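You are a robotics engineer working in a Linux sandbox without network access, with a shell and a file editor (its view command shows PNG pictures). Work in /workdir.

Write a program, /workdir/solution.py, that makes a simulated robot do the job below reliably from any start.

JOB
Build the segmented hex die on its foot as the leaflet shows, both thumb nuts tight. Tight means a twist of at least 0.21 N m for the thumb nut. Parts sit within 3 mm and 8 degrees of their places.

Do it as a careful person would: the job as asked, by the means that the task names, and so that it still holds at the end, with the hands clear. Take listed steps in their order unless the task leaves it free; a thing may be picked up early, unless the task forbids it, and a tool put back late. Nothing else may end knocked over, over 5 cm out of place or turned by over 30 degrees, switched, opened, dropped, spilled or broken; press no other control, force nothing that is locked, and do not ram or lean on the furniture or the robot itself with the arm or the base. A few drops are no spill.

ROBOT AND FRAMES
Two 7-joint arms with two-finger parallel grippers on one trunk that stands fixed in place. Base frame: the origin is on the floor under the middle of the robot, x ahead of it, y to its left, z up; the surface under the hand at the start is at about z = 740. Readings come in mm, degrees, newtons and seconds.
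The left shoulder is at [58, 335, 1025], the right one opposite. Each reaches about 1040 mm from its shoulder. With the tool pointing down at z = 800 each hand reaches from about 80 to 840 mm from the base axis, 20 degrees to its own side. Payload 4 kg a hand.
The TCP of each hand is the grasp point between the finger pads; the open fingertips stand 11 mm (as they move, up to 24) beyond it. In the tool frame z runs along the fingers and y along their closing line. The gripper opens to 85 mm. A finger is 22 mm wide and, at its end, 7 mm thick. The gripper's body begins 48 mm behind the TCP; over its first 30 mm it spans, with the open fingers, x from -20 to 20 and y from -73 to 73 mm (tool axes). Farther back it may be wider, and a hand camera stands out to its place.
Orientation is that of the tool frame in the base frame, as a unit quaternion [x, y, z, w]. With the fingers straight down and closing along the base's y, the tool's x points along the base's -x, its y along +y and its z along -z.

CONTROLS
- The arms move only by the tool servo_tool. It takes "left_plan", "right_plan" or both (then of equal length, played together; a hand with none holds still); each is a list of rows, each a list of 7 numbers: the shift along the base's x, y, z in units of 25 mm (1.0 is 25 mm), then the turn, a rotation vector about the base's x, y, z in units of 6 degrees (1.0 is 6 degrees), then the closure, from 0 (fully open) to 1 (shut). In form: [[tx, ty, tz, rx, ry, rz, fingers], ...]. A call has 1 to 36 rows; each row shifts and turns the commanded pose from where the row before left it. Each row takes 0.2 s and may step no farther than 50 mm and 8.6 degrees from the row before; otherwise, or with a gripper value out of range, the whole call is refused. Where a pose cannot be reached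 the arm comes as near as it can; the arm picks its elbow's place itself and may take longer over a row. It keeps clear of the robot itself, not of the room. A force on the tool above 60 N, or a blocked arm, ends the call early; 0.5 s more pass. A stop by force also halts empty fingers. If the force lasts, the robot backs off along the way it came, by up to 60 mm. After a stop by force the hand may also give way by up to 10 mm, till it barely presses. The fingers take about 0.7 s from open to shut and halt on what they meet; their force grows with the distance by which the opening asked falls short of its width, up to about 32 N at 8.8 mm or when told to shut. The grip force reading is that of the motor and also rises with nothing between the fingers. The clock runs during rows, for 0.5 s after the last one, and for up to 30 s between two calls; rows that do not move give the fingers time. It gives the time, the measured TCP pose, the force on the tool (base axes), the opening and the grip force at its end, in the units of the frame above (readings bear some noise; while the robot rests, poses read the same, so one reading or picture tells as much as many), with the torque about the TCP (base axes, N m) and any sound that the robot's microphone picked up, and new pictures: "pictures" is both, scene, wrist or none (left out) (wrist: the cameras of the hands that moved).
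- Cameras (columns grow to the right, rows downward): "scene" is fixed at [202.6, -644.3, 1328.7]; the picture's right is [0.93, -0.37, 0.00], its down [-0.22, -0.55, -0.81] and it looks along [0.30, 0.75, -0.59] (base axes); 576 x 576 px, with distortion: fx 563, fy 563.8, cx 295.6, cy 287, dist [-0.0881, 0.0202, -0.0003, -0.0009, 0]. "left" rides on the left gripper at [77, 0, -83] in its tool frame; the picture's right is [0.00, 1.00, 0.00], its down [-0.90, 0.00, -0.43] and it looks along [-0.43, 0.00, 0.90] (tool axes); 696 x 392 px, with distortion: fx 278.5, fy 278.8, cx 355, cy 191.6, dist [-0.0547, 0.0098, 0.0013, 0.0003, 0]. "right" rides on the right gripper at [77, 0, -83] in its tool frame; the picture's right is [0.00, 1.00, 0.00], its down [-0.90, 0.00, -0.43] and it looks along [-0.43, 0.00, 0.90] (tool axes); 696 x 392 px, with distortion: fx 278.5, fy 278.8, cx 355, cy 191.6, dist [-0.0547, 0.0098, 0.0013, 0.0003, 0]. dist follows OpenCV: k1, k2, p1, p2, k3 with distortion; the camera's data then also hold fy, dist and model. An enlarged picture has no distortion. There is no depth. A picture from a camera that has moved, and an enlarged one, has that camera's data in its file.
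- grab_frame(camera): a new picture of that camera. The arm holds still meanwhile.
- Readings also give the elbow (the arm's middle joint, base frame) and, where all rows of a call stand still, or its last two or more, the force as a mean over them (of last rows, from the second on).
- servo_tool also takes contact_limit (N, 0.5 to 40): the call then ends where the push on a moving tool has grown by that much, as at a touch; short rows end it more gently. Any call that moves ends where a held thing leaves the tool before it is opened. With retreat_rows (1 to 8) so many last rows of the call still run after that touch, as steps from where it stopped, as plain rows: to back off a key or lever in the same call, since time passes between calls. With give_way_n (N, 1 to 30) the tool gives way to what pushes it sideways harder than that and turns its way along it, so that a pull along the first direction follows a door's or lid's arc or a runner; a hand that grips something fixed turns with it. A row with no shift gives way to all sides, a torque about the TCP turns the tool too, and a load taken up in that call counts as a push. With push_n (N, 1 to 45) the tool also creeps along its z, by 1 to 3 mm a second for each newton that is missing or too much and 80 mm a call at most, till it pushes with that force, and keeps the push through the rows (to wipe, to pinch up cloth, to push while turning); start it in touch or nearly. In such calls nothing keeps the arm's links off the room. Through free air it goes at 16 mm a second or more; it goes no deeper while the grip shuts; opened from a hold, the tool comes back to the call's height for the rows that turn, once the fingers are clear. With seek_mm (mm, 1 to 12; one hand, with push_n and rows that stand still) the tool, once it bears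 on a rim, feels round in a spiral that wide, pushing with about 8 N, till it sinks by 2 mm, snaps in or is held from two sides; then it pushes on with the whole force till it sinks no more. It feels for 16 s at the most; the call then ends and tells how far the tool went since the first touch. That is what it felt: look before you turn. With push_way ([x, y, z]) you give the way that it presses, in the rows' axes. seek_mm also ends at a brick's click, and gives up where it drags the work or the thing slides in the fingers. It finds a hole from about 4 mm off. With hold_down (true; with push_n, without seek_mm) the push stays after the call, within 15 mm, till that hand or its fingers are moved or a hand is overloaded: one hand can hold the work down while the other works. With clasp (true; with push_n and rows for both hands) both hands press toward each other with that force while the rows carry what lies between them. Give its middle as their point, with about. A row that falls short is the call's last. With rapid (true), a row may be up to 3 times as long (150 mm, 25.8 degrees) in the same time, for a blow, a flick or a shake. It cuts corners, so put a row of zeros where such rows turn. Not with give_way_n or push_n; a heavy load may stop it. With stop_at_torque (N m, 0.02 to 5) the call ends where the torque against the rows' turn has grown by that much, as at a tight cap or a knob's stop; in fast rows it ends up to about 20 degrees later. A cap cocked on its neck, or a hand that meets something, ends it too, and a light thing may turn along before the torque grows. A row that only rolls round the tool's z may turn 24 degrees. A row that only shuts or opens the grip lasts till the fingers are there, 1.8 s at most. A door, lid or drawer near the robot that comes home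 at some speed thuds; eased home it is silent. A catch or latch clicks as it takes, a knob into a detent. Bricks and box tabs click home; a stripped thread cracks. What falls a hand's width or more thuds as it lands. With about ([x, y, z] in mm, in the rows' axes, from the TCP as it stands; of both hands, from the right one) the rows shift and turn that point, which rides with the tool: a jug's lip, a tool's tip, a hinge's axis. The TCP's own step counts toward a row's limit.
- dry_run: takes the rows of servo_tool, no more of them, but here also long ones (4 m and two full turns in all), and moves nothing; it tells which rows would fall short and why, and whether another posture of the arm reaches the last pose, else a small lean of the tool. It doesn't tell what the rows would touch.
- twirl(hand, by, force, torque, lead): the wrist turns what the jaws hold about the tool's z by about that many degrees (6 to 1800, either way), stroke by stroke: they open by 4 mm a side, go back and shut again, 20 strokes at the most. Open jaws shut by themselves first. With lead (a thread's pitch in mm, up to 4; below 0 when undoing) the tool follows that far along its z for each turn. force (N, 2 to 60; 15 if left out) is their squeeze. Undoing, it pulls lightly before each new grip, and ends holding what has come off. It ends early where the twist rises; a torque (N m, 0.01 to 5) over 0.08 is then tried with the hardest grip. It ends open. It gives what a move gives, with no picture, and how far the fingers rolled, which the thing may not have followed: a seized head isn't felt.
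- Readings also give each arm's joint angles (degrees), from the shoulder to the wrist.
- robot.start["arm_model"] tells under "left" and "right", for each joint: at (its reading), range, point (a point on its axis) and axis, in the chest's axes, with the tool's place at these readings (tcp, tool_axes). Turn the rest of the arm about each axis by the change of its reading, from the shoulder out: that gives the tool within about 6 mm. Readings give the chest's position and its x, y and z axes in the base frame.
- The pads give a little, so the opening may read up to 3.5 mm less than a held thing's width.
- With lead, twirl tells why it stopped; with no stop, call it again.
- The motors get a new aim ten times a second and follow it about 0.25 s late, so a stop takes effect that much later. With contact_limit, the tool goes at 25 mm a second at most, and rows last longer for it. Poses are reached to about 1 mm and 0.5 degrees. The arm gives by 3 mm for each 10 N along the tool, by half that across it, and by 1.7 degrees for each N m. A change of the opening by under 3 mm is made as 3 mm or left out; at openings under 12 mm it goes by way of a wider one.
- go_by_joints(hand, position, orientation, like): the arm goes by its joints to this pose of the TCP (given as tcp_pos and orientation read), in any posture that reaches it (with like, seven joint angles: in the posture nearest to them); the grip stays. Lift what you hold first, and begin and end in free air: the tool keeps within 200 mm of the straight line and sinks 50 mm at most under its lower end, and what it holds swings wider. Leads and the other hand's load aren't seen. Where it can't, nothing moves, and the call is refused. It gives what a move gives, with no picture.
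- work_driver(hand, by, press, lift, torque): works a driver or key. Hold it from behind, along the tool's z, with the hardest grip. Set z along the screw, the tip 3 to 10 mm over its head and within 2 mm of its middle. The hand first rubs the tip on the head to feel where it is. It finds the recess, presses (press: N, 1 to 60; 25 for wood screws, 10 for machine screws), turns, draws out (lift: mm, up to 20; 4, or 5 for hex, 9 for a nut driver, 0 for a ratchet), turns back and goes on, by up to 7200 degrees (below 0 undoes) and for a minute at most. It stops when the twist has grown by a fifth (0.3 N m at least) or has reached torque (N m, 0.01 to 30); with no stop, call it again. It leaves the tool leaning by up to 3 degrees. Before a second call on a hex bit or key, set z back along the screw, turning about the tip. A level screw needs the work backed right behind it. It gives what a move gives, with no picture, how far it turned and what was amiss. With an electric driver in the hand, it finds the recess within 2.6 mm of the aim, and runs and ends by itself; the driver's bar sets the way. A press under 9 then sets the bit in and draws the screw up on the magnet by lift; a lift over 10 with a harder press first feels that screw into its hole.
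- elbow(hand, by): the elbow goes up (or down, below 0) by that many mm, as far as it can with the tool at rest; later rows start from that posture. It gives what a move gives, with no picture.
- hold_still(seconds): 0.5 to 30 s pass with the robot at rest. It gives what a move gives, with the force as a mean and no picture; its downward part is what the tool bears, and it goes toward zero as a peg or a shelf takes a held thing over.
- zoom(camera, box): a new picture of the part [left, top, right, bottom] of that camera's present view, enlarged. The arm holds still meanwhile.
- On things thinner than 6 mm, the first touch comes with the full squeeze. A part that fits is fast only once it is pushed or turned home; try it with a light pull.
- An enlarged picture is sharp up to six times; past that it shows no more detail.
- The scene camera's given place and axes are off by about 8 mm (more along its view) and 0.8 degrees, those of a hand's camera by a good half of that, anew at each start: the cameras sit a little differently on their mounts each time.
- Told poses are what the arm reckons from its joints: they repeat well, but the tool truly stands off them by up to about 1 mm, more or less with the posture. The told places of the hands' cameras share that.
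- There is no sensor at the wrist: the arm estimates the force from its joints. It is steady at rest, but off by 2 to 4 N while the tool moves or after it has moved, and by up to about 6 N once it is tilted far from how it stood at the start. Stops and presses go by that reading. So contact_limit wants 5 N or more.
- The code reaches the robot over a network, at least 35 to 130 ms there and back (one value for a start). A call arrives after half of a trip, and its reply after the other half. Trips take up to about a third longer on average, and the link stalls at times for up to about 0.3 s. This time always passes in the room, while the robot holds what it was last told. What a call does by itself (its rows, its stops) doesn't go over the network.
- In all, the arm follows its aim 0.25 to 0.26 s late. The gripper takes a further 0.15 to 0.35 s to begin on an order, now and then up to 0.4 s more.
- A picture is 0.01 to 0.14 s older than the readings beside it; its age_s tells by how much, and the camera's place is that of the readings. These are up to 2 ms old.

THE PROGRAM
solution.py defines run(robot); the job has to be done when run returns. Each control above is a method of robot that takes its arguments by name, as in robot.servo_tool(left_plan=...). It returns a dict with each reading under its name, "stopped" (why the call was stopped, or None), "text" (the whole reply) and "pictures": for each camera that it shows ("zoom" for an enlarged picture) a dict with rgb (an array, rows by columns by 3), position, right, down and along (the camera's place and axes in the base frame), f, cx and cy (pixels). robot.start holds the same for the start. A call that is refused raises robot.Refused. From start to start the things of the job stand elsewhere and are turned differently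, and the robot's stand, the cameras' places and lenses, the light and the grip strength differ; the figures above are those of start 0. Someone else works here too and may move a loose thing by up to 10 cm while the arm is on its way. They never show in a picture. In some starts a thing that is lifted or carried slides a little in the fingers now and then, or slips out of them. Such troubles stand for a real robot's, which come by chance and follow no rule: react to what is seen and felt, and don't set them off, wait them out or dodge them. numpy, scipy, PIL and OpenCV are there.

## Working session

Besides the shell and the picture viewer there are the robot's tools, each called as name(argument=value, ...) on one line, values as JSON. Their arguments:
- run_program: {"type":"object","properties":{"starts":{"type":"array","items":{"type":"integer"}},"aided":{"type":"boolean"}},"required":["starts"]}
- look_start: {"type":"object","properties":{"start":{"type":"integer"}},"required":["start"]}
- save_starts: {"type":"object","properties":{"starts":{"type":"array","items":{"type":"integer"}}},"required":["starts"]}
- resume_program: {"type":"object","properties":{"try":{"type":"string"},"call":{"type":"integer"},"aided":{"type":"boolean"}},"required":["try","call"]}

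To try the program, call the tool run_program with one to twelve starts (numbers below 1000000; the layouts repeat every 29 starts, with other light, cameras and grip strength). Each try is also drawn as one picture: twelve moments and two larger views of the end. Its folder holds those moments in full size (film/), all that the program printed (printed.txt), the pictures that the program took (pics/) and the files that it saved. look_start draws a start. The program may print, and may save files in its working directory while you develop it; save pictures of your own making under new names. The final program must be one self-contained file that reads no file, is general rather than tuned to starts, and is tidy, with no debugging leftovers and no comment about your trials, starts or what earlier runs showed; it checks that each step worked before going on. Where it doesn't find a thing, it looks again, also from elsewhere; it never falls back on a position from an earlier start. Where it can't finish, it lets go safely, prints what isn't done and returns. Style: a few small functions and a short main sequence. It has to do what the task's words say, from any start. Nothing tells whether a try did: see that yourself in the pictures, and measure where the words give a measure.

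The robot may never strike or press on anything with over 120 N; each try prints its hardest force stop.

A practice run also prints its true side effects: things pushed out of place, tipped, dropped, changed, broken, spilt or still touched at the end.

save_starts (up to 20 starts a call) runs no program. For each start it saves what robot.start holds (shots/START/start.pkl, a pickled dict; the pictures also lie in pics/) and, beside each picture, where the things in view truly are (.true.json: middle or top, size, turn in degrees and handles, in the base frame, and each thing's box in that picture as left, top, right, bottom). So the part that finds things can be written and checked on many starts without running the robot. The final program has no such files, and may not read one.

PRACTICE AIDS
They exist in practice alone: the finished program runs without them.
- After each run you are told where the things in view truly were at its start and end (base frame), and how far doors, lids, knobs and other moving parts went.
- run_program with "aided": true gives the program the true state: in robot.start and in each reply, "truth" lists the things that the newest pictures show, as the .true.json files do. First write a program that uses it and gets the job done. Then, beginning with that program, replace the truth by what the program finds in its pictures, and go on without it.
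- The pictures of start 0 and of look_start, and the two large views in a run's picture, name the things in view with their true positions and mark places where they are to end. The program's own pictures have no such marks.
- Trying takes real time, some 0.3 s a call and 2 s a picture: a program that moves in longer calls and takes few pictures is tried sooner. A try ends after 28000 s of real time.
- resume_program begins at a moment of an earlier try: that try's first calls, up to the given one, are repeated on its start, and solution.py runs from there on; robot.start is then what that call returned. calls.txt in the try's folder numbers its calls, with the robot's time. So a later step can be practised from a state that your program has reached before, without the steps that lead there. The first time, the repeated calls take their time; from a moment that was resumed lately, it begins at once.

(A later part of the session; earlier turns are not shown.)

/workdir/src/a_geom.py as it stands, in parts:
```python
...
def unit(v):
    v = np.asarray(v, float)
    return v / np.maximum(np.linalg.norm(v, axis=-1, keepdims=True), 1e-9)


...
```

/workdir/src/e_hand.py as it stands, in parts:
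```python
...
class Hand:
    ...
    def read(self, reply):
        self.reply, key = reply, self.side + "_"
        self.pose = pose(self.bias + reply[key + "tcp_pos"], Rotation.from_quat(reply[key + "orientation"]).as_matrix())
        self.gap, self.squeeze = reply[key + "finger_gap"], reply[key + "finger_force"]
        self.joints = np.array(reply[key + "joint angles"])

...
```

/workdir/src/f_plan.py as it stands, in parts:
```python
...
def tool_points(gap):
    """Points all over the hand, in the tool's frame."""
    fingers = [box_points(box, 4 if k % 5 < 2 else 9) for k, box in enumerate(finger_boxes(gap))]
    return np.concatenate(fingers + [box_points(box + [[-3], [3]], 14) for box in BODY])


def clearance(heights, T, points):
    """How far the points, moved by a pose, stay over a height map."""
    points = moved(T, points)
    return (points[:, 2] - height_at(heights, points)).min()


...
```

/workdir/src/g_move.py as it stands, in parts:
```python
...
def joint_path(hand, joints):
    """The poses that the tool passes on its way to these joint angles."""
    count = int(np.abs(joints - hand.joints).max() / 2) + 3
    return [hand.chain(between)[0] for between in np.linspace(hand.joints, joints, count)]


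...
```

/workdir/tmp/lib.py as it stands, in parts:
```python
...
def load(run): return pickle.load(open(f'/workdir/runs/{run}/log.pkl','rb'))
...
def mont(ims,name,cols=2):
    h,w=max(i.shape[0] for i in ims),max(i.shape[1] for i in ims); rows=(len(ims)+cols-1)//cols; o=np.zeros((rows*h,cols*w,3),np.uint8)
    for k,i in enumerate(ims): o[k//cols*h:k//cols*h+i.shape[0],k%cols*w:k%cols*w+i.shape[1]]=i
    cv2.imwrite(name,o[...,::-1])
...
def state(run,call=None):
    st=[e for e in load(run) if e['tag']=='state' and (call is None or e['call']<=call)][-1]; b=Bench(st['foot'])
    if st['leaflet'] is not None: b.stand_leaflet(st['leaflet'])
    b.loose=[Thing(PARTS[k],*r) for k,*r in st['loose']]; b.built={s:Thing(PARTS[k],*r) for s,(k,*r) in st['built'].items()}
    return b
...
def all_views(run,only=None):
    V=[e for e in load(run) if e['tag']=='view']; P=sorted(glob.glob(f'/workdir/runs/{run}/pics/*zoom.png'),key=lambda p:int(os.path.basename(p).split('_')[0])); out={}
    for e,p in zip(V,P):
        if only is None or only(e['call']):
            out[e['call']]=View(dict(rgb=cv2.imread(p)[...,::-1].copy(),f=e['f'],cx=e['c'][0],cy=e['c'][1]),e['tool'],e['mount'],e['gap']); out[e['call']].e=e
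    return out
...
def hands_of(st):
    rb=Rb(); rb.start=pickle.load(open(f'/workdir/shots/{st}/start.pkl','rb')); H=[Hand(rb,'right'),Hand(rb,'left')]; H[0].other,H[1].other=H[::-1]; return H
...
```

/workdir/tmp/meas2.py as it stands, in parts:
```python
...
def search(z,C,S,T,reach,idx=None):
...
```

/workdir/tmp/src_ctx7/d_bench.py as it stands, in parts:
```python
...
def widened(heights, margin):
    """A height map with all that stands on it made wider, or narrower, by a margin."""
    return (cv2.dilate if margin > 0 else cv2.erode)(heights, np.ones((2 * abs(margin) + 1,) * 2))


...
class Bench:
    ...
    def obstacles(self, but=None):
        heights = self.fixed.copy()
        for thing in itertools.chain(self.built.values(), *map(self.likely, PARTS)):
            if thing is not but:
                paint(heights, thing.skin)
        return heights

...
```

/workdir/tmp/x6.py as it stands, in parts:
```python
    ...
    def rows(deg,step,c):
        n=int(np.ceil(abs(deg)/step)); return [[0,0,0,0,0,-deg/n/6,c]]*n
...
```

```bash
cd /workdir; grep -n "== step 7" runs/024_start72/notes.txt | head -1; sed -n '/== step 6/,$p' runs/024_start72/notes.txt | cut -c1-300 | head -90
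```

```text
119:[280] == step 7 advance clock 618.10 real 795 cpu 60
[257] == step 6 advance clock 577.10 real 745 cpu 58
[261] close stress ring 0.75 [284.28  55.9  765.38] [ 0. -0. -1.] (left 0.66 () False)
[264] last look (495.35 0.83) [-0.02 -0.15  0.54]
[267] gripped 58.40 59.00 [-0.06 -0.11 -0.03] 0.00 43.90
[269] load 0.78 [ 0.4   0.14 -0.95] [-0.08 -0.34 -0.23] (463.52 56.88 82.31 10.72)
[271] load 0.82 [-0.07  0.    0.07] [ 0.08 -0.02  0.12] (502.98 95.87 95.95 106.04)
[271] foot [ 0.13 -0.09  0.03] 0.05 (234.26 0.63)
[273] lowered stress ring [ 0.2  -0.41  0.65] tips 9.64
[280] sits 6 stress ring 0.76 [0.31 0.39 0.43] 0.79
[280] == step 7 advance clock 618.10 real 795 cpu 60
[284] close hex bar 0.80 [511.2   48.65 782.38] [-0.  0. -1.] (left 0.23 () False)
[287] last look (134.86 0.84) [ 0.14 -0.21  0.5 ]
[290] gripped 19.90 20.00 [-0.13  0.1  -0.42] 0.00 44.00
[292] load 0.85 [ 0.8  0.1 -1.1] [ 0.07 -0.41 -0.07] (132.89 49.62 115.45 59.15)
[294] load 0.81 [ 0.23 -0.03 -0.35] [ 0.04 -0.01 -0.01] (124.70 40.69 107.71 107.49)
[294] foot [-0.08  0.08  0.03] 0.02 (196.02 0.58)
[296] lowered hex bar [-0.04 -0.02  1.53] tips 37.67
[298] load 0.82 [ 0.01  0.   -0.  ] [-0.01  0.01  0.02] (126.09 108.26 108.20 41.13)
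[298] foot [-0.13  0.02  0.01] 0.02 (189.43 0.57)
[300] lowered hex bar [ 0.11 -0.07  1.55] tips 37.67
[302] load 0.80 [ 0.01  0.01 -0.01] [-0.02 -0.   -0.02] (121.61 104.80 105.33 43.02)
[302] foot [-0.19 -0.19  0.  ] 0.02 (201.13 0.60)
[304] lowered hex bar [ 0.26 -0.07  1.67] tips 37.77
[305] TROUBLE the hex bar does not go into its place
[305] == step 7 recover clock 660.90 real 858 cpu 62
[306] load 0.81 [-0.01  0.    0.02] [-0.01  0.   -0.01] (124.52 107.36 107.88 107.49)
[308] load 0.79 [-0.    0.01 -0.09] [-0.   -0.11  0.01] (120.08 104.10 104.39 32.12)
[309] landed [ 0.4  -0.23  1.65] [513.42  60.57 782.38] 0.43 [-0. -0. -1.]
[316] SITS NOT 7 hex bar 0.19 [-0.12 -0.11  5.42] 1.71
[320] around [405.42  60.6  761.38] ((bar 0.80 [513  61 785] 0))
[320] == step 7 advance clock 687.80 real 897 cpu 70
[324] close hex bar 0.79 [513.68  61.05 782.38] [-0. -0. -1.] (left 0.23 () False)
[327] last look (129.61 0.81) [ 0.48 -0.    0.5 ]
[330] gripped 19.90 20.00 [ 0.13 -0.01 -0.42] 0.00 43.90
[332] load 0.83 [ 0.43  0.16 -1.01] [-0.21 -0.18 -0.02] (129.68 30.88 48.76 111.97)
[334] load 0.85 [ 0.28 -0.01 -0.36] [-0.02  0.02  0.  ] (133.36 44.55 33.96 36.77)
[334] foot [-0.09 -0.12  0.08] 0.16 (302.19 0.64)
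[336] lowered hex bar [0.04 0.03 1.39] tips 37.67
[343] sits 7 hex bar 0.79 [-0.86  0.02  0.64] 0.25
[343] == step 8 advance clock 734.60 real 947 cpu 71
[347] close washer 0.75 [263.39 295.38 753.09] [-0.35 -0.   -0.94] (right 14.31 ([-0. -0. -1.] [-0.3   0.17 -0.94]) True)
[351] last look (201.87 0.64) [-0.17  0.25  0.6 ]
[356] gripped 11.90 46.80 [-0.69  1.68  3.19] 7.27 43.20
[356] TROUBLE the fingers shut to 12 mm on the washer
[356] == step 8 recover clock 775.00 real 986 cpu 74
[363] around [260.04 295.9  761.38] ((her 0.63 [260 316 753] 16) (nut 0.74 [360 339 760] 0) (nut 0.72 [401 361 752] 25))
[363] == step 8 advance clock 787.10 real 999 cpu 76
[368] close washer 0.73 [259.83 315.34 752.57] [-0.31  0.06 -0.95] (right 14.53 ([-0. -0. -1.] [-0.27 -0.16 -0.95]) True)
[372] last look (-104.20 0.05) [ 0.12 -1.11  0.03]
[372] TROUBLE the washer is no longer where it was
[372] == step 8 recover clock 823.60 real 1031 cpu 78
[379] around [256.91 317.29 761.38] ((her 0.54 [237 340 745] 6) (nut 0.72 [359 339 760] 0) (nut 0.72 [401 361 752] 25))
[379] == step 8 advance clock 834.80 real 1042 cpu 80
[384] close washer 0.47 [237.01 339.29 744.88] [ 0.  0. -1.] (left 14.56 ([-0. -0. -1.] [-0. -0. -1.]) True)
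[387] last look (251.87 0.83) [0.13 1.37 0.57]
[389] TROUBLE the fingers met something on their way to the washer
[389] == step 8 recover clock 865.20 real 1068 cpu 83
[396] around [234.07 341.38 761.38] ((her 0.64 [236 344 745] 0) (nut 0.77 [360 339 760] 0) (nut 0.72 [401 361 752] 25))
[396] == step 8 advance clock 881.10 real 1082 cpu 84
[400] close washer 0.62 [236.22 343.66 744.88] [-0. -0. -1.] (right 14.53 ([-0. -0. -1.] [-0. -0. -1.]) False)
[404] last look (261.27 0.76) [-0.78  3.01  0.69]
[406] TROUBLE the fingers met something on their way to the washer
[406] == step 8 recover clock 916.00 real 1105 cpu 86
[413] around [234.39 353.07 761.38] ((her 0.59 [236 347 745] 0) (nut 0.72 [360 339 760] 0) (nut 0.42 [132 256 754] 81) (nut 0.72 [401 361 752] 25))
[413] == step 8 advance clock 931.20 real 1117 cpu 88
[418] close washer 0.62 [235.26 346.72 744.88] [ 0. -0. -1.] (right 16.90 ([-0. -0. -1.] [ 0.  0. -1.]) False)
[422] last look (248.26 0.71) [0.3  0.33 0.46]
[424] TROUBLE the fingers met something on their way to the washer
[424] == step 8 recover clock 971.80 real 1146 cpu 90
[431] around [236.41 349.21 761.38] ((her 0.59 [236 348 745] 0) (nut 0.79 [361 340 760] 0) (nut 0.47 [134 257 755] 84) (nut 0.72 [401 361 752] 25))
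[431] == step 8 advance clock 985.60 real 1158 cpu 92
[436] close washer 0.61 [235.41 346.31 744.88] [ 0. -0. -1.] (right 17.20 ([-0. -0. -1.] [-0. -0. -1.]) False)
[440] last look (225.07 0.73) [0.24 0.42 0.55]
[442] TROUBLE the fingers met something on their way to the washer
[442] == step 8 recover clock 1032.90 real 1196 cpu 94
[449] around [234.73 349.32 761.38] ((her 0.59 [236 347 745] 0) (nut 0.75 [360 339 760] 0) (her 0.47 [132 297 764] 90) (nut 0.72 [401 361 752] 25))
[449] == step 8 advance clock 1050.00 real 1212 cpu 96
[454] close washer 0.62 [235.66 346.65 744.88] [ 0. -0. -1.] (left 17.17 ([-0. -0. -1.] [ 0.  0. -1.]) True)
[457] last look (234.55 0.79) [ 0.3  -0.26  0.49]
[461] gripped 46.90 46.80 [-0.35 -0.35 -5.04] 35.00 43.00
[463] load 0.78 [-0.23  0.07 -1.04] [ 0.11 -0.2  -0.11] (233.65 201.35 91.93 202.16)
[465] load 0.77 [-0.03 -0.01  0.05] [-0.01  0.02  0.01] (229.37 198.80 198.46 198.80)
[466] landed [-0.55  0.33 18.  ] [351.46 260.61 757.45] 34.80 [-0. -0. -1.]
[468] == step 8 advance clock 1092.10 real 1257 cpu 100
[473] close washer 0.70 [350.71 262.94 766.12] [-0.38  0.06 -0.92] (left 1.07 () False)
[476] last look (277.85 0.76) [ 0.09 -0.19  0.26]
[478] TROUBLE the fingers met something on their way to the washer
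[478] == step 8 recover clock 1112.60 real 1277 cpu 101
[485] around [351.04 266.41 761.38] ((her 0.69 [351 263 766] 21) (nut 0.72 [359 339 760] 0) (nut 0.72 [401 361 751] 21) (ate 0.73 [493 261 766] 0))
[485] == step 8 advance clock 1126.30 real 1292 cpu 104
```

View /workdir/runs/024_start72/film.png

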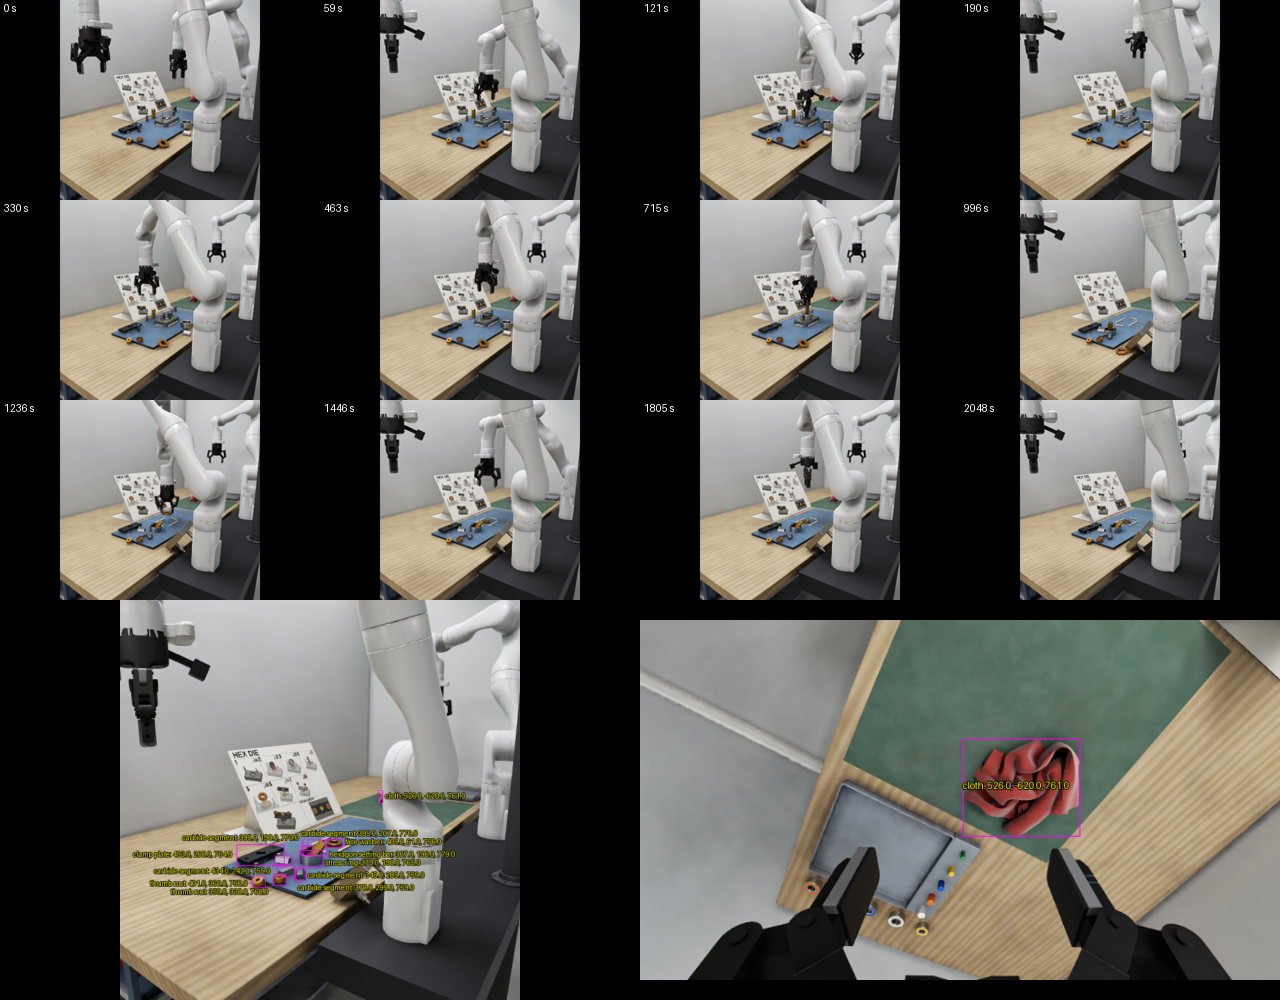

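```bash
cd /workdir; awk '$1>=343 && $1<=425' runs/024_start72/trace.txt | cut -c1-260; ls runs/024_start72/film; cat tmp/v.py
```

```text
344 go_by_joints l rows1 d[0 0 0] c0.00 {'position': [284.7380649637997, 261.83812445836116, 903.1222334820924]} -> [284.1, 262.0, 903.1] F[-0.7, -1.0, -1.5] gap85.0 j[-48  14 -74 133  19  45  61] 
346 go_by_joints l rows1 d[0 0 0] c0.00 {'position': [284.7380649637997, 261.83812445836116, 903.1222334820924]} -> [284.4, 261.9, 902.8] F[-0.6, 0.3, -2.4] gap85.0 j[-46  12 -71 133  17  44 -57] 
348 go_by_joints l rows1 d[0 0 0] c0.00 {'position': [379.0992975599773, 599.8579571648525, 1079.3000000000002]} -> [378.9, 600.0, 1079.3] F[-0.6, -1.0, -2.2] gap85.0 j[-69  19 -41  82  12  83 148] 
349 go_by_joints r rows1 d[0 0 0] c0.00 {'position': [263.5637282072547, 295.47144004149993, 820.5110351057874]} -> [263.7, 295.8, 819.9] F[0.9, 1.2, -0.5] gap84.7 j[ 65  67 -17  38  11  83 134] 
350 servo_tool r rows1 d[0. 0. 0.] c0.36 {} -> [263.6, 296.1, 820.6] F[0.8, 1.2, -0.7] gap54.9 j[ 65  66 -17  38  11  83 134] 
352 servo_tool r rows1 d[ -0.17   0.25 -15.  ] c0.36 {} -> [263.5, 296.1, 806.0] F[0.3, 1.3, -0.2] gap54.9 j[ 65  67 -17  39  11  81 134] 
353 servo_tool r rows8 d[  0.  -0. -30.] c0.36 {'contact_limit': 10} -> [263.2, 295.9, 775.1] F[0.6, 1.2, 0.6] gap54.9 j[ 65  69 -17  40  12  78 134] 
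354 servo_tool r rows3 d[ 0.  0. -5.] c0.36 {'contact_limit': 6} -> [263.3, 296.3, 773.5] F[0.4, 0.6, 4.0] gap55.3 j[ 65  70 -17  40  12  78 134] 
355 servo_tool r rows1 d[0. 0. 0.] c1.00 {} -> [262.6, 297.2, 778.6] F[-0.1, 0.5, 0.3] gap11.9 j[ 65  69 -17  40  12  78 134] stopped in row 1 (right hand): the held thing left the tool; the commanded pose is now the measured one
356 hold_still r rows1 d[0 0 0] c0.00 {'seconds': 1.5} -> [262.7, 297.4, 778.7] F[-1.6, 1.0, 0.9] gap11.9 j[ 65  69 -17  40  12  77 134] 
357 servo_tool r rows1 d[0. 0. 0.] c0.79 {} -> [262.8, 297.4, 777.9] F[1.5, 1.6, -0.7] gap17.8 j[ 65  69 -17  40  12  77 134] 
358 servo_tool r rows6 d[-0.04  0.07 50.  ] c0.79 {} -> [263.0, 298.0, 828.3] F[0.7, 0.4, 0.4] gap17.8 j[ 65  66 -18  37  12  83 134] 
359 go_by_joints r rows1 d[0 0 0] c0.00 {'position': [274.47239513221933, 258.5901813071367, 966.3832192447005]} -> [274.9, 258.2, 966.8] F[-0.2, 0.3, -1.0] gap17.8 j[ 63  50 -20  47  15  86 143] 
360 servo_tool r rows1 d[0. 0. 0.] c0.00 {} -> [274.6, 258.4, 966.4] F[0.1, 0.2, -0.9] gap85.0 j[ 63  50 -20  47  15  86 143] 
362 go_by_joints r rows1 d[0 0 0] c0.00 {'position': [274.47239513221933, 258.5901813071367, 966.3832192447005]} -> [274.4, 258.3, 966.5] F[-0.5, 1.9, -0.5] gap85.0 j[ 64  50 -18  46  13  86  64] 
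364 go_by_joints r rows1 d[0 0 0] c0.00 {'position': [380.0, -600.0, 1080.0]} -> [380.0, -600.1, 1080.4] F[0.5, 1.6, -0.7] gap85.0 j[-68  19 -39  82  12  84 149] 
365 go_by_joints l rows1 d[0 0 0] c0.00 {'position': [279.8849704447442, 281.7148667530153, 902.238213558196]} -> [279.5, 282.3, 902.5] F[0.7, 0.6, -2.1] gap85.0 j[-57  14 -79 134  20  44 143] 
367 go_by_joints l rows1 d[0 0 0] c0.00 {'position': [279.8849704447442, 281.7148667530153, 902.238213558196]} -> [279.7, 281.5, 902.3] F[1.0, 0.7, -1.4] gap85.0 j[-56  13 -77 134  18  44  26] 
369 go_by_joints l rows1 d[0 0 0] c0.00 {'position': [379.0992975599773, 599.8579571648525, 1079.3000000000002]} -> [379.3, 600.6, 1079.0] F[-0.1, -0.9, -2.4] gap85.0 j[-69  19 -40  82  12  83 149] 
370 go_by_joints r rows1 d[0 0 0] c0.00 {'position': [260.47570002210824, 315.0014039688001, 820.7602297576275]} -> [260.7, 315.8, 821.9] F[3.3, 1.1, 2.3] gap85.8 j[ 63  63 -18  46   7  71  80] 
371 servo_tool r rows1 d[0. 0. 0.] c0.36 {} -> [260.4, 315.4, 820.7] F[1.3, 1.9, 0.7] gap55.3 j[ 63  63 -17  46   7  71  79] 
373 servo_tool r rows1 d[0. 0. 0.] c0.28 {} -> [261.1, 315.2, 821.1] F[2.3, 1.5, 0.6] gap61.2 j[ 63  63 -17  46   7  71  79] 
374 servo_tool r rows5 d[ 0.  0. 50.] c0.28 {} -> [260.1, 314.6, 871.5] F[1.4, 1.1, -1.7] gap61.2 j[ 63  60 -18  43   7  77  79] 
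375 go_by_joints r rows1 d[0 0 0] c0.00 {'position': [284.92363815893134, 242.35662429288647, 966.3832192447005]} -> [285.0, 242.6, 966.7] F[0.8, 0.1, -0.8] gap61.2 j[ 61  48 -19  51  14  83  84] 
376 servo_tool r rows1 d[0. 0. 0.] c0.00 {} -> [284.9, 242.2, 966.7] F[0.3, -0.1, -0.7] gap85.0 j[ 61  48 -19  51  14  83  84] 
378 go_by_joints r rows1 d[0 0 0] c0.00 {'position': [284.92363815893134, 242.35662429288647, 966.3832192447005]} -> [284.9, 242.5, 965.7] F[0.2, 0.6, 0.7] gap85.0 j[ 61  48 -18  51  13  83   5] 
380 go_by_joints r rows1 d[0 0 0] c0.00 {'position': [380.0, -600.0, 1080.0]} -> [379.8, -600.1, 1080.2] F[0.9, 0.4, -0.1] gap85.0 j[-68  19 -39  82  12  83 149] 
381 go_by_joints l rows1 d[0 0 0] c0.00 {'position': [279.44118249279893, 272.9650348698777, 894.3483260110513]} -> [279.7, 272.5, 894.1] F[-0.6, 0.1, -0.9] gap85.0 j[-49  15 -74 135  22  43 140] 
383 go_by_joints l rows1 d[0 0 0] c0.00 {'position': [279.44118249279893, 272.9650348698777, 894.3483260110513]} -> [279.6, 272.8, 894.4] F[-0.8, 0.7, 0.1] gap85.0 j[-49  14 -72 135  20  43  23] 
385 go_by_joints l rows1 d[0 0 0] c0.00 {'position': [246.65404542365522, 339.12546741619354, 811.2665324894509]} -> [247.0, 339.0, 811.2] F[-1.5, -0.7, -1.1] gap85.0 j[-18  44 -23 118  14  63 -16] 
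386 servo_tool l rows1 d[0. 0. 0.] c0.36 {} -> [249.5, 338.5, 812.2] F[2.6, -2.3, 2.6] gap55.6 j[-18  44 -23 118  14  63 -16] 
388 servo_tool l rows1 d[  0.13   1.37 -15.  ] c0.36 {} -> [251.9, 339.0, 799.3] F[7.6, -3.7, 7.9] gap56.7 j[-18  46 -22 117  14  61 -16] 
389 servo_tool l rows8 d[  0.   0. -30.] c0.36 {'contact_limit': 10} -> [249.2, 341.4, 769.3] F[2.5, 1.3, -1.8] gap56.7 j[-17  50 -21 118  16  57 -17] stopped in row 8 (left hand): the force on the tool changed by as much as was asked; the commanded pose now l
390 servo_tool l rows1 d[0. 0. 0.] c0.26 {} -> [248.2, 341.6, 768.8] F[3.1, 2.3, -3.1] gap64.0 j[-16  50 -21 118  16  56 -17] 
391 servo_tool l rows5 d[ 0.  0. 50.] c0.26 {} -> [246.0, 340.5, 819.7] F[-0.8, -1.8, -2.1] gap62.6 j[-18  42 -23 118  13  63 -15] 
392 go_by_joints l rows1 d[0 0 0] c0.00 {'position': [233.17140288291424, 341.241932770672, 965.6832192447006]} -> [232.9, 341.0, 966.0] F[0.2, -0.5, -1.1] gap62.6 j[-134   17 -138  133   13   61  -12] 
393 servo_tool l rows1 d[0. 0. 0.] c0.00 {} -> [233.3, 341.1, 966.0] F[0.2, -0.2, -1.0] gap85.0 j[-134   17 -138  133   13   61  -12] 
395 go_by_joints l rows1 d[0 0 0] c0.00 {'position': [233.17140288291424, 341.241932770672, 965.6832192447006]} -> [233.4, 341.2, 965.5] F[-0.5, -0.2, -1.8] gap85.0 j[-131   18 -136  133   14   61   86] 
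397 go_by_joints l rows1 d[0 0 0] c0.00 {'position': [278.5545321144634, 276.3713041780412, 894.1832397460938]} -> [279.0, 276.4, 894.3] F[-2.1, 0.3, -1.7] gap85.0 j[-51  14 -75 135  21  42  81] 
399 go_by_joints l rows1 d[0 0 0] c0.00 {'position': [278.5545321144634, 276.3713041780412, 894.1832397460938]} -> [278.5, 276.2, 894.1] F[0.3, 0.2, -1.1] gap85.0 j[-50  13 -72 135  18  42 -35] 
401 go_by_joints l rows1 d[0 0 0] c0.00 {'position': [379.0992975599773, 599.8579571648525, 1079.3000000000002]} -> [379.1, 599.6, 1079.0] F[-0.1, -1.3, -1.9] gap85.0 j[-69  19 -41  82  12  83 148] 
402 go_by_joints r rows1 d[0 0 0] c0.00 {'position': [239.19713764251196, 338.2190269001292, 811.585148356706]} -> [240.0, 338.3, 813.0] F[2.5, 1.7, 1.1] gap86.1 j[ 55  56 -18  73 -17  36  68] 
403 servo_tool r rows1 d[0. 0. 0.] c0.36 {} -> [239.5, 338.4, 812.1] F[1.3, 3.6, -1.3] gap55.3 j[ 56  56 -18  73 -17  36  68] 
405 servo_tool r rows1 d[ -0.78   3.01 -15.  ] c0.36 {} -> [240.8, 341.7, 802.6] F[1.4, 3.4, 2.0] gap56.0 j[ 55  57 -18  72 -17  35  68] 
406 servo_tool r rows8 d[  0.   0. -30.] c0.36 {'contact_limit': 10} -> [240.4, 342.1, 800.1] F[2.5, 2.4, -1.0] gap56.0 j[ 56  57 -18  72 -16  35  68] stopped in row 2 (right hand): the force on the tool changed by as much as was asked; the commanded pose now 
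407 servo_tool r rows1 d[0. 0. 0.] c0.27 {} -> [241.4, 342.4, 801.6] F[4.8, 3.8, -0.3] gap61.9 j[ 56  57 -18  72 -16  35  68] 
408 servo_tool r rows5 d[-0. -0. 50.] c0.27 {} -> [238.7, 341.1, 849.0] F[-1.6, 3.7, -1.3] gap61.9 j[ 56  53 -17  71 -16  40  65] 
409 go_by_joints r rows1 d[0 0 0] c0.00 {'position': [293.1610560006905, 204.25690054783732, 1006.3832192447005]} -> [293.0, 204.5, 1006.2] F[0.8, 1.1, -0.4] gap61.9 j[ 58  42 -20  55  13  85 106] 
410 servo_tool r rows1 d[0. 0. 0.] c0.00 {} -> [293.6, 204.4, 1006.6] F[0.6, 1.0, -0.9] gap84.7 j[ 58  42 -20  55  13  85 106] 
412 go_by_joints r rows1 d[0 0 0] c0.00 {'position': [293.1610560006905, 204.25690054783732, 1006.3832192447005]} -> [293.5, 204.0, 1006.4] F[-0.7, -0.1, -0.8] gap84.7 j[ 58  42 -19  55  13  85 -14] 
414 go_by_joints r rows1 d[0 0 0] c0.00 {'position': [380.0, -600.0, 1080.0]} -> [380.2, -600.5, 1079.8] F[-0.6, 1.8, -1.0] gap84.7 j[-67  19 -38  82  11  84 149] 
415 go_by_joints l rows1 d[0 0 0] c0.00 {'position': [277.5511600233137, 279.80281199985694, 894.1832397460938]} -> [277.3, 279.4, 894.0] F[-0.7, 0.0, 0.0] gap85.0 j[-52  15 -75 136  21  43 142] 
417 go_by_joints l rows1 d[0 0 0] c0.00 {'position': [277.5511600233137, 279.80281199985694, 894.1832397460938]} -> [277.3, 279.9, 894.6] F[-0.9, -0.7, -1.4] gap85.0 j[-52  13 -73 136  19  42  25] 
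419 go_by_joints l rows1 d[0 0 0] c0.00 {'position': [379.0992975599773, 599.8579571648525, 1079.3000000000002]} -> [378.4, 600.2, 1079.4] F[-0.5, -0.2, -0.7] gap85.0 j[-69  19 -41  82  12  83 148] 
420 go_by_joints r rows1 d[0 0 0] c0.00 {'position': [238.94862649037796, 344.62098015245346, 809.7623557398613]} -> [239.9, 344.9, 809.2] F[1.1, 2.8, -0.1] gap84.7 j[ 61  66 -17  43  -5  69  84] 
421 servo_tool r rows1 d[0. 0. 0.] c0.36 {} -> [240.1, 344.8, 809.7] F[0.0, 3.0, -0.7] gap54.9 j[ 61  66 -17  43  -5  69  84] 
423 servo_tool r rows1 d[  0.3    0.33 -15.  ] c0.36 {} -> [243.2, 345.6, 798.8] F[3.0, 1.8, 4.7] gap55.6 j[ 61  67 -17  43  -5  68  85] 
424 servo_tool r rows8 d[  0.   0. -30.] c0.36 {'contact_limit': 10} -> [243.8, 345.0, 786.4] F[3.1, 3.3, -0.1] gap55.6 j[ 61  68 -17  43  -4  67  85] stopped in row 5 (right hand): the force on the tool changed by as much as was asked; the commanded pose now 
425 servo_tool r rows1 d[0. 0. 0.] c0.28 {} -> [242.4, 344.7, 786.6] F[3.7, 2.5, -0.1] gap62.6 j[ 61  68 -17  44  -4  67  85] 
00_0s.png
01_59s.png
02_121s.png
03_190s.png
04_330s.png
05_463s.png
06_715s.png
07_996s.png
08_1236s.png
09_1446s.png
10_1805s.png
11_2048s.png
import sys; exec(open('/workdir/tmp/lib.py').read())
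run=sys.argv[1]; a,b=int(sys.argv[2]),int(sys.argv[3])
V=all_views(run,lambda c:a<=c<=b); print(list(V))
ims=[]
for c,v in V.items():
    im=v.rgb.copy(); cv2.putText(im,str(c),(5,20),0,0.7,(255,255,0),2); ims.append(im)
mont(ims[:6],'/workdir/tmp/a.png',2)
```

```bash
cd /workdir; python - <<'E'
exec(open('/workdir/tmp/lib.py').read())
V=all_views('024_start72',lambda c:343<=c<=404); print(list(V))
ims=[]
for c,v in V.items():
    im=v.rgb.copy(); cv2.putText(im,str(c),(5,40),0,1.4,(255,255,0),3); ims.append(cv2.resize(im,None,fx=.5,fy=.5,interpolation=cv2.INTER_AREA))
mont(ims[:20],'/workdir/tmp/a.png',4)
E
```

```text
[343, 345, 347, 351, 361, 363, 366, 368, 372, 377, 379, 382, 384, 387, 394, 396, 398, 400, 404]
```

View /workdir/tmp/a.png

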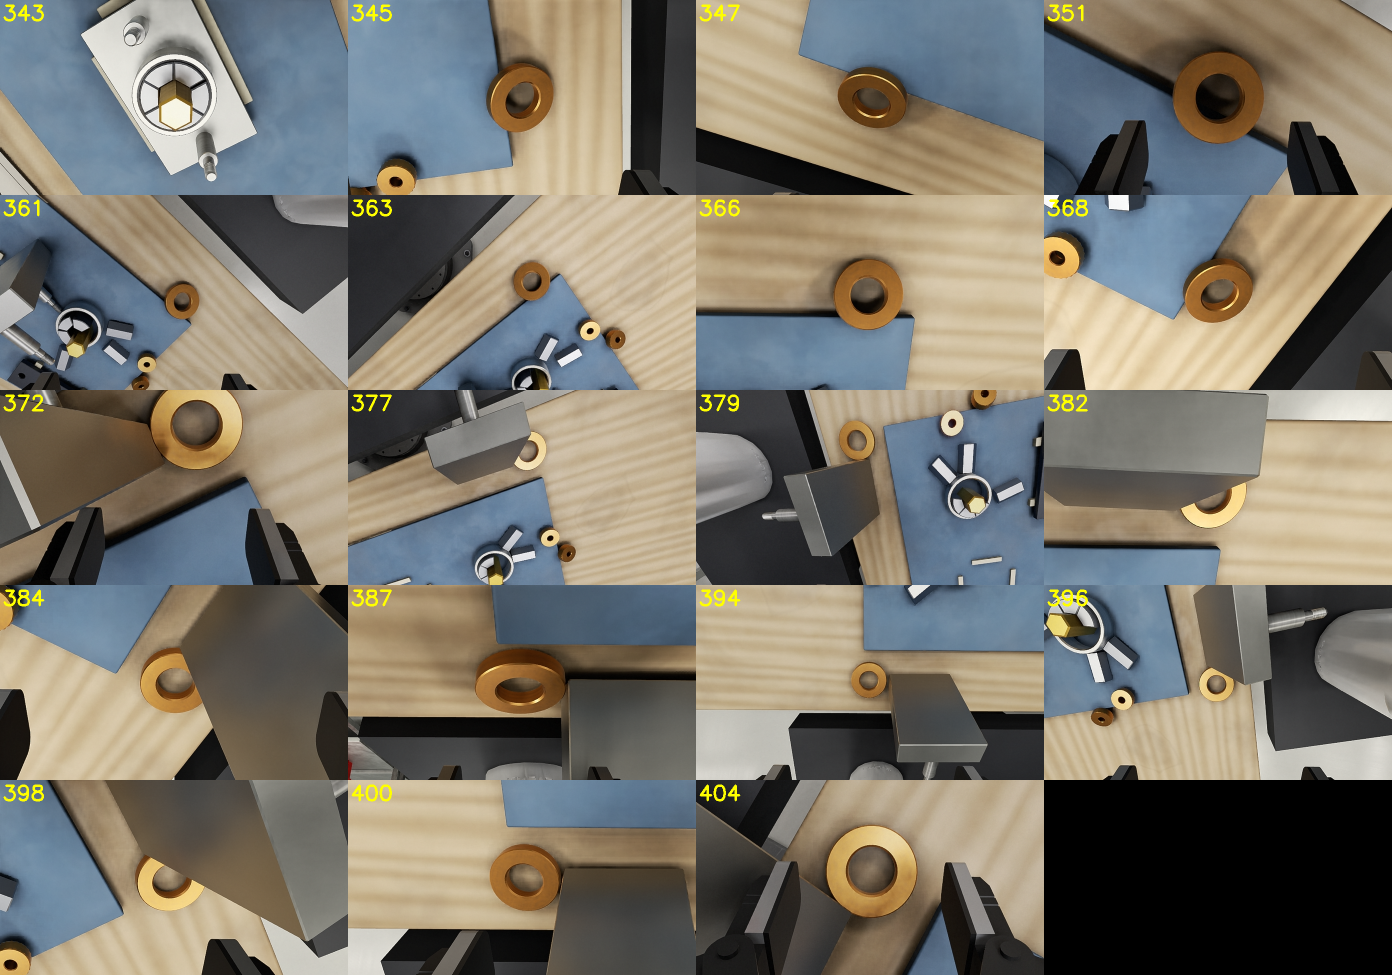

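View /workdir/runs/024_start72/film/07_996s.png

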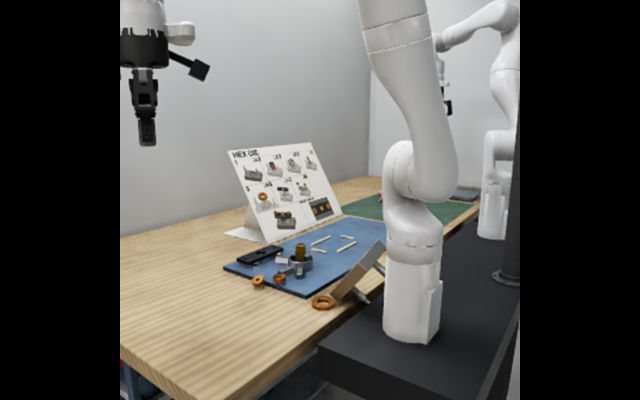

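```bash
cd /workdir; grep -n "^34[6-9]\|^369\|^370\|^402\|^420" -A1 runs/024_start72/trace.txt | grep -v "go_by_joints [lr] rows" | head; sed -n '349,352p' runs/024_start72/calls.txt | cut -c1-400; cat > tmp/t21.py <<'E'
exec(open('/workdir/tmp/lib.py').read())
H=hands_of(14); h=H[0]; B=state('024_start72',343); hs=widened(B.obstacles(),10)
a=np.array([-68,19,-39,82,12,84,149.]); b=np.array([65,67,-17,38,11,83,134.]); h.joints=a
P=joint_path(h,b); A,Bb=P[0][:3,3],P[-1][:3,3]
for T in P[::3]:
    p=T[:3,3]; u=unit(Bb-A); print(p,'clear %.0f'%clearance(hs,T,tool_points(85)),'dev %.0f'%np.linalg.norm((p-A)-u*((p-A)@u)))
E
python tmp/t21.py
```

```text
237-350 servo_tool r rows1 d[0. 0. 0.] c0.36 {} -> [263.6, 296.1, 820.6] F[0.8, 1.2, -0.7] gap54.9 j[ 65  66 -17  38  11  83 134] 
--
253-371 servo_tool r rows1 d[0. 0. 0.] c0.36 {} -> [260.4, 315.4, 820.7] F[1.3, 1.9, 0.7] gap55.3 j[ 63  63 -17  46   7  71  79] 
--
275-403 servo_tool r rows1 d[0. 0. 0.] c0.36 {} -> [239.5, 338.4, 812.1] F[1.3, 3.6, -1.3] gap55.3 j[ 56  56 -18  73 -17  36  68] 
--
288-421 servo_tool r rows1 d[0. 0. 0.] c0.36 {} -> [240.1, 344.8, 809.7] F[0.0, 3.0, -0.7] gap54.9 j[ 61  66 -17  43  -5  69  84] 
349 765.5 s go_by_joints
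350 766.9 s servo_tool
351 767.1 s zoom
352 768.0 s servo_tool
[ 383.47 -611.14 1075.92] clear 324 dev 0
[ 417.04 -590.86 1070.77] clear 319 dev 36
[ 449.27 -566.75 1064.91] clear 312 dev 71
[ 479.72 -538.89 1058.33] clear 305 dev 105
[ 507.97 -507.4  1051.05] clear 297 dev 137
[ 533.57 -472.45 1043.06] clear 289 dev 167
[ 556.12 -434.25 1034.37] clear 279 dev 194
[ 575.21 -393.1  1025.  ] clear 270 dev 218
[ 590.47 -349.32 1014.97] clear 229 dev 239
[ 601.54 -303.29 1004.29] clear 145 dev 256
[ 608.13 -255.44  992.99] clear 124 dev 268
[ 609.98 -206.22  981.1 ] clear 108 dev 277
[ 606.88 -156.16  968.64] clear 102 dev 280
[ 598.68 -105.77  955.64] clear 103 dev 279
[585.3  -55.61 942.14] clear 104 dev 272
[566.72  -6.26 928.17] clear 117 dev 260
[542.98  41.71 913.77] clear 137 dev 242
[514.2   87.74 898.97] clear 132 dev 220
[480.55 131.25 883.81] clear 109 dev 192
[442.28 171.7  868.33] clear 80 dev 159
[399.7  208.59 852.57] clear 86 dev 122
[353.19 241.42 836.56] clear 72 dev 79
[303.15 269.77 820.34] clear 41 dev 33
```

```bash
cd /workdir; cat > tmp/t22.py <<'E'
exec(open('/workdir/tmp/lib.py').read())
import re
H=hands_of(14); rows=[]
for d in sorted(glob.glob('runs/024_start*')+glob.glob('runs/021_start*')):
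    if not os.path.exists(d+'/trace.txt'): continue
    tm={int(l.split()[0]):float(l.split()[1]) for l in open(d+'/calls.txt') if l.split()[0].isdigit()}
    last={}; prev=0
    for l in open(d+'/trace.txt'):
        if l[0]==' ': continue
        w=l.split(); n=int(w[0]); j=np.array(re.search(r' j\[([^\]]*)\]',l).group(1).split(),float); s=w[2]
        if w[1]=='go_by_joints' and s in last and n in tm and n-1 in tm:
            h=H[s=='l']; h.joints=last[s]; P=np.array([T[:3,3] for T in joint_path(h,j)]); A,Bb=P[0],P[-1]; u=unit(Bb-A)
            t=np.clip((P-A)@u,0,np.linalg.norm(Bb-A)); dev=np.linalg.norm(P-A-t[:,None]*u,axis=1).max()
            rows.append((np.abs(j-last[s]).max(),dev,min(A[2],Bb[2])-P[:,2].min(),tm[n]-tm[n-1],np.linalg.norm(Bb-A),min(A[2],Bb[2]),prev==n-1,np.abs(j-last[s])[:4].max()))
        last[s]=j; prev=n
R=np.array(rows); print(len(R)); np.save('tmp/jumps.npy',R)
import matplotlib; matplotlib.use('Agg'); import matplotlib.pyplot as p
f,a=p.subplots(1,2,figsize=(13,6)); m=R[:,6]>0
a[0].scatter(R[m,0],R[m,3],c=np.where(R[m,1]>200,'r',np.where(R[m,2]>50,'g','b')),s=6); a[0].set_xlabel('max dq'); a[0].set_ylabel('s'); a[0].set_ylim(0,15)
a[1].scatter(R[:,1],R[:,5],s=6); a[1].set_xlabel('dev'); a[1].set_ylabel('lower end'); p.savefig('tmp/a.png',dpi=80)
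E
python tmp/t22.py
```

```text
2517Traceback (most recent call last):
  File "/workdir/tmp/t22.py", line 17, in <module>
    import matplotlib; matplotlib.use('Agg'); import matplotlib.pyplot as p
    ^^^^^^^^^^^^^^^^^
ModuleNotFoundError: No module named 'matplotlib'
```

```bash
cd /workdir; python - <<'E'
import numpy as np, cv2
R=np.load('tmp/jumps.npy'); np.set_printoptions(precision=1,suppress=True,linewidth=200)
im=np.full((620,1300,3),255,np.uint8)
for r in R:
    c=(0,0,255) if r[1]>200 else (0,160,0) if r[2]>50 else (255,0,0)
    cv2.circle(im,(int(30+r[0]*1.8),int(590-r[3]*35)),2,c,-1)
    cv2.circle(im,(int(700+r[1]*1.6),int(590-(r[5]-780)*1.6)),2,c,-1)
for x in range(0,351,50): cv2.putText(im,str(x),(int(30+x*1.8),612),0,.4,(0,0,0)); cv2.putText(im,str(x),(int(700+x*1.6),612),0,.4,(0,0,0))
for y in range(0,17,2): cv2.putText(im,str(y),(2,590-y*35),0,.4,(0,0,0))
for y in range(800,1150,50): cv2.putText(im,str(y),(665,int(590-(y-780)*1.6)),0,.4,(0,0,0))
cv2.imwrite('tmp/a.png',im); print((R[:,1]>200).sum(),(R[:,2]>50).sum()); print(R[R[:,1]>190][:40])
E
```

```text
36 31
[[ 278.   219.5    0.    15.   863.4  828.1    1.   118. ]
 [ 132.   222.3    0.     7.5  854.4  839.3    1.   124. ]
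 [ 117.   192.8    0.     5.9  759.1  842.3    1.   117. ]
 [ 286.   241.8    0.    15.1  888.7  844.4    1.   127. ]
 [ 131.   270.6    0.     6.5  934.8  857.7    1.   131. ]
 [ 118.   197.7    0.     5.9  791.3  861.5    1.   118. ]
 [ 129.   250.1    0.     6.5  896.9  821.9    1.   129. ]
 [  91.   210.5    0.     4.9  846.8  817.6    1.    91. ]
 [ 122.   225.3    0.     6.1  852.   821.5    1.   122. ]
 [ 124.   230.6    0.     6.6  871.3  874.3    1.   124. ]
 [ 124.   238.8    0.     6.2  894.1  846.2    1.   124. ]
 [ 133.   281.8    0.     6.7  948.2  820.     1.   133. ]
 [ 132.   245.9    0.     8.6  876.1  967.1    0.   132. ]
 [ 133.   281.6    0.     6.6  950.8  820.3    1.   133. ]
 [ 130.   248.1    0.     9.1  885.   968.1    0.   130. ]
 [ 122.   225.1    0.     6.2  861.6  853.7    1.   122. ]
 [ 123.   220.5    0.     7.8  843.   959.9    0.   123. ]
 [ 122.   224.3    0.     6.4  860.6  855.     1.   122. ]
 [ 272.   212.     0.    14.5  821.   847.3    1.   124. ]
 [ 125.   244.3    0.     6.3  899.3  846.1    1.   125. ]
 [ 170.   238.1    0.     9.4  873.7  838.     1.   129. ]
 [ 131.   198.6    0.     6.5  751.5  812.9    1.   131. ]
 [ 117.   196.2    0.     5.9  768.4  817.3    1.   117. ]
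 [ 127.   228.5    0.     6.4  852.5  839.2    1.   127. ]
 [  79.   210.4    0.     4.4  886.9  852.9    1.    79. ]
 [ 129.   194.7    0.     6.4  754.   845.8    1.   129. ]
 [ 123.   215.3    0.     6.2  823.6  838.5    1.   123. ]
 [ 131.   257.8    0.     6.5  919.3  860.1    1.   131. ]
 [ 128.   251.     0.     6.5  894.5  813.9    1.   128. ]
 [  90.   209.5    0.     5.   843.7  822.8    1.    90. ]
 [ 122.   225.3    0.     6.2  852.   821.5    1.   122. ]
 [ 133.   280.3    0.     6.8  946.   809.4    1.   133. ]
 [ 132.   251.1    0.     9.4  885.2  961.5    0.   132. ]
 [ 131.   287.7    0.     6.6  969.2  818.2    1.   131. ]
 [ 144.   236.9    0.    10.1  866.5  956.7    0.   129. ]
 [ 123.   286.1    0.     6.3  995.7  807.2    1.   123. ]
 [ 163.   214.2    0.    10.5  816.8  999.2    0.   125. ]
 [ 128.   298.7    0.     6.5  996.   812.2    1.   128. ]
 [ 163.   212.7    0.    10.5  815.6 1006.     0.   124. ]
 [ 242.   299.1    0.    13.   999.8  814.7    1.   129. ]]
```

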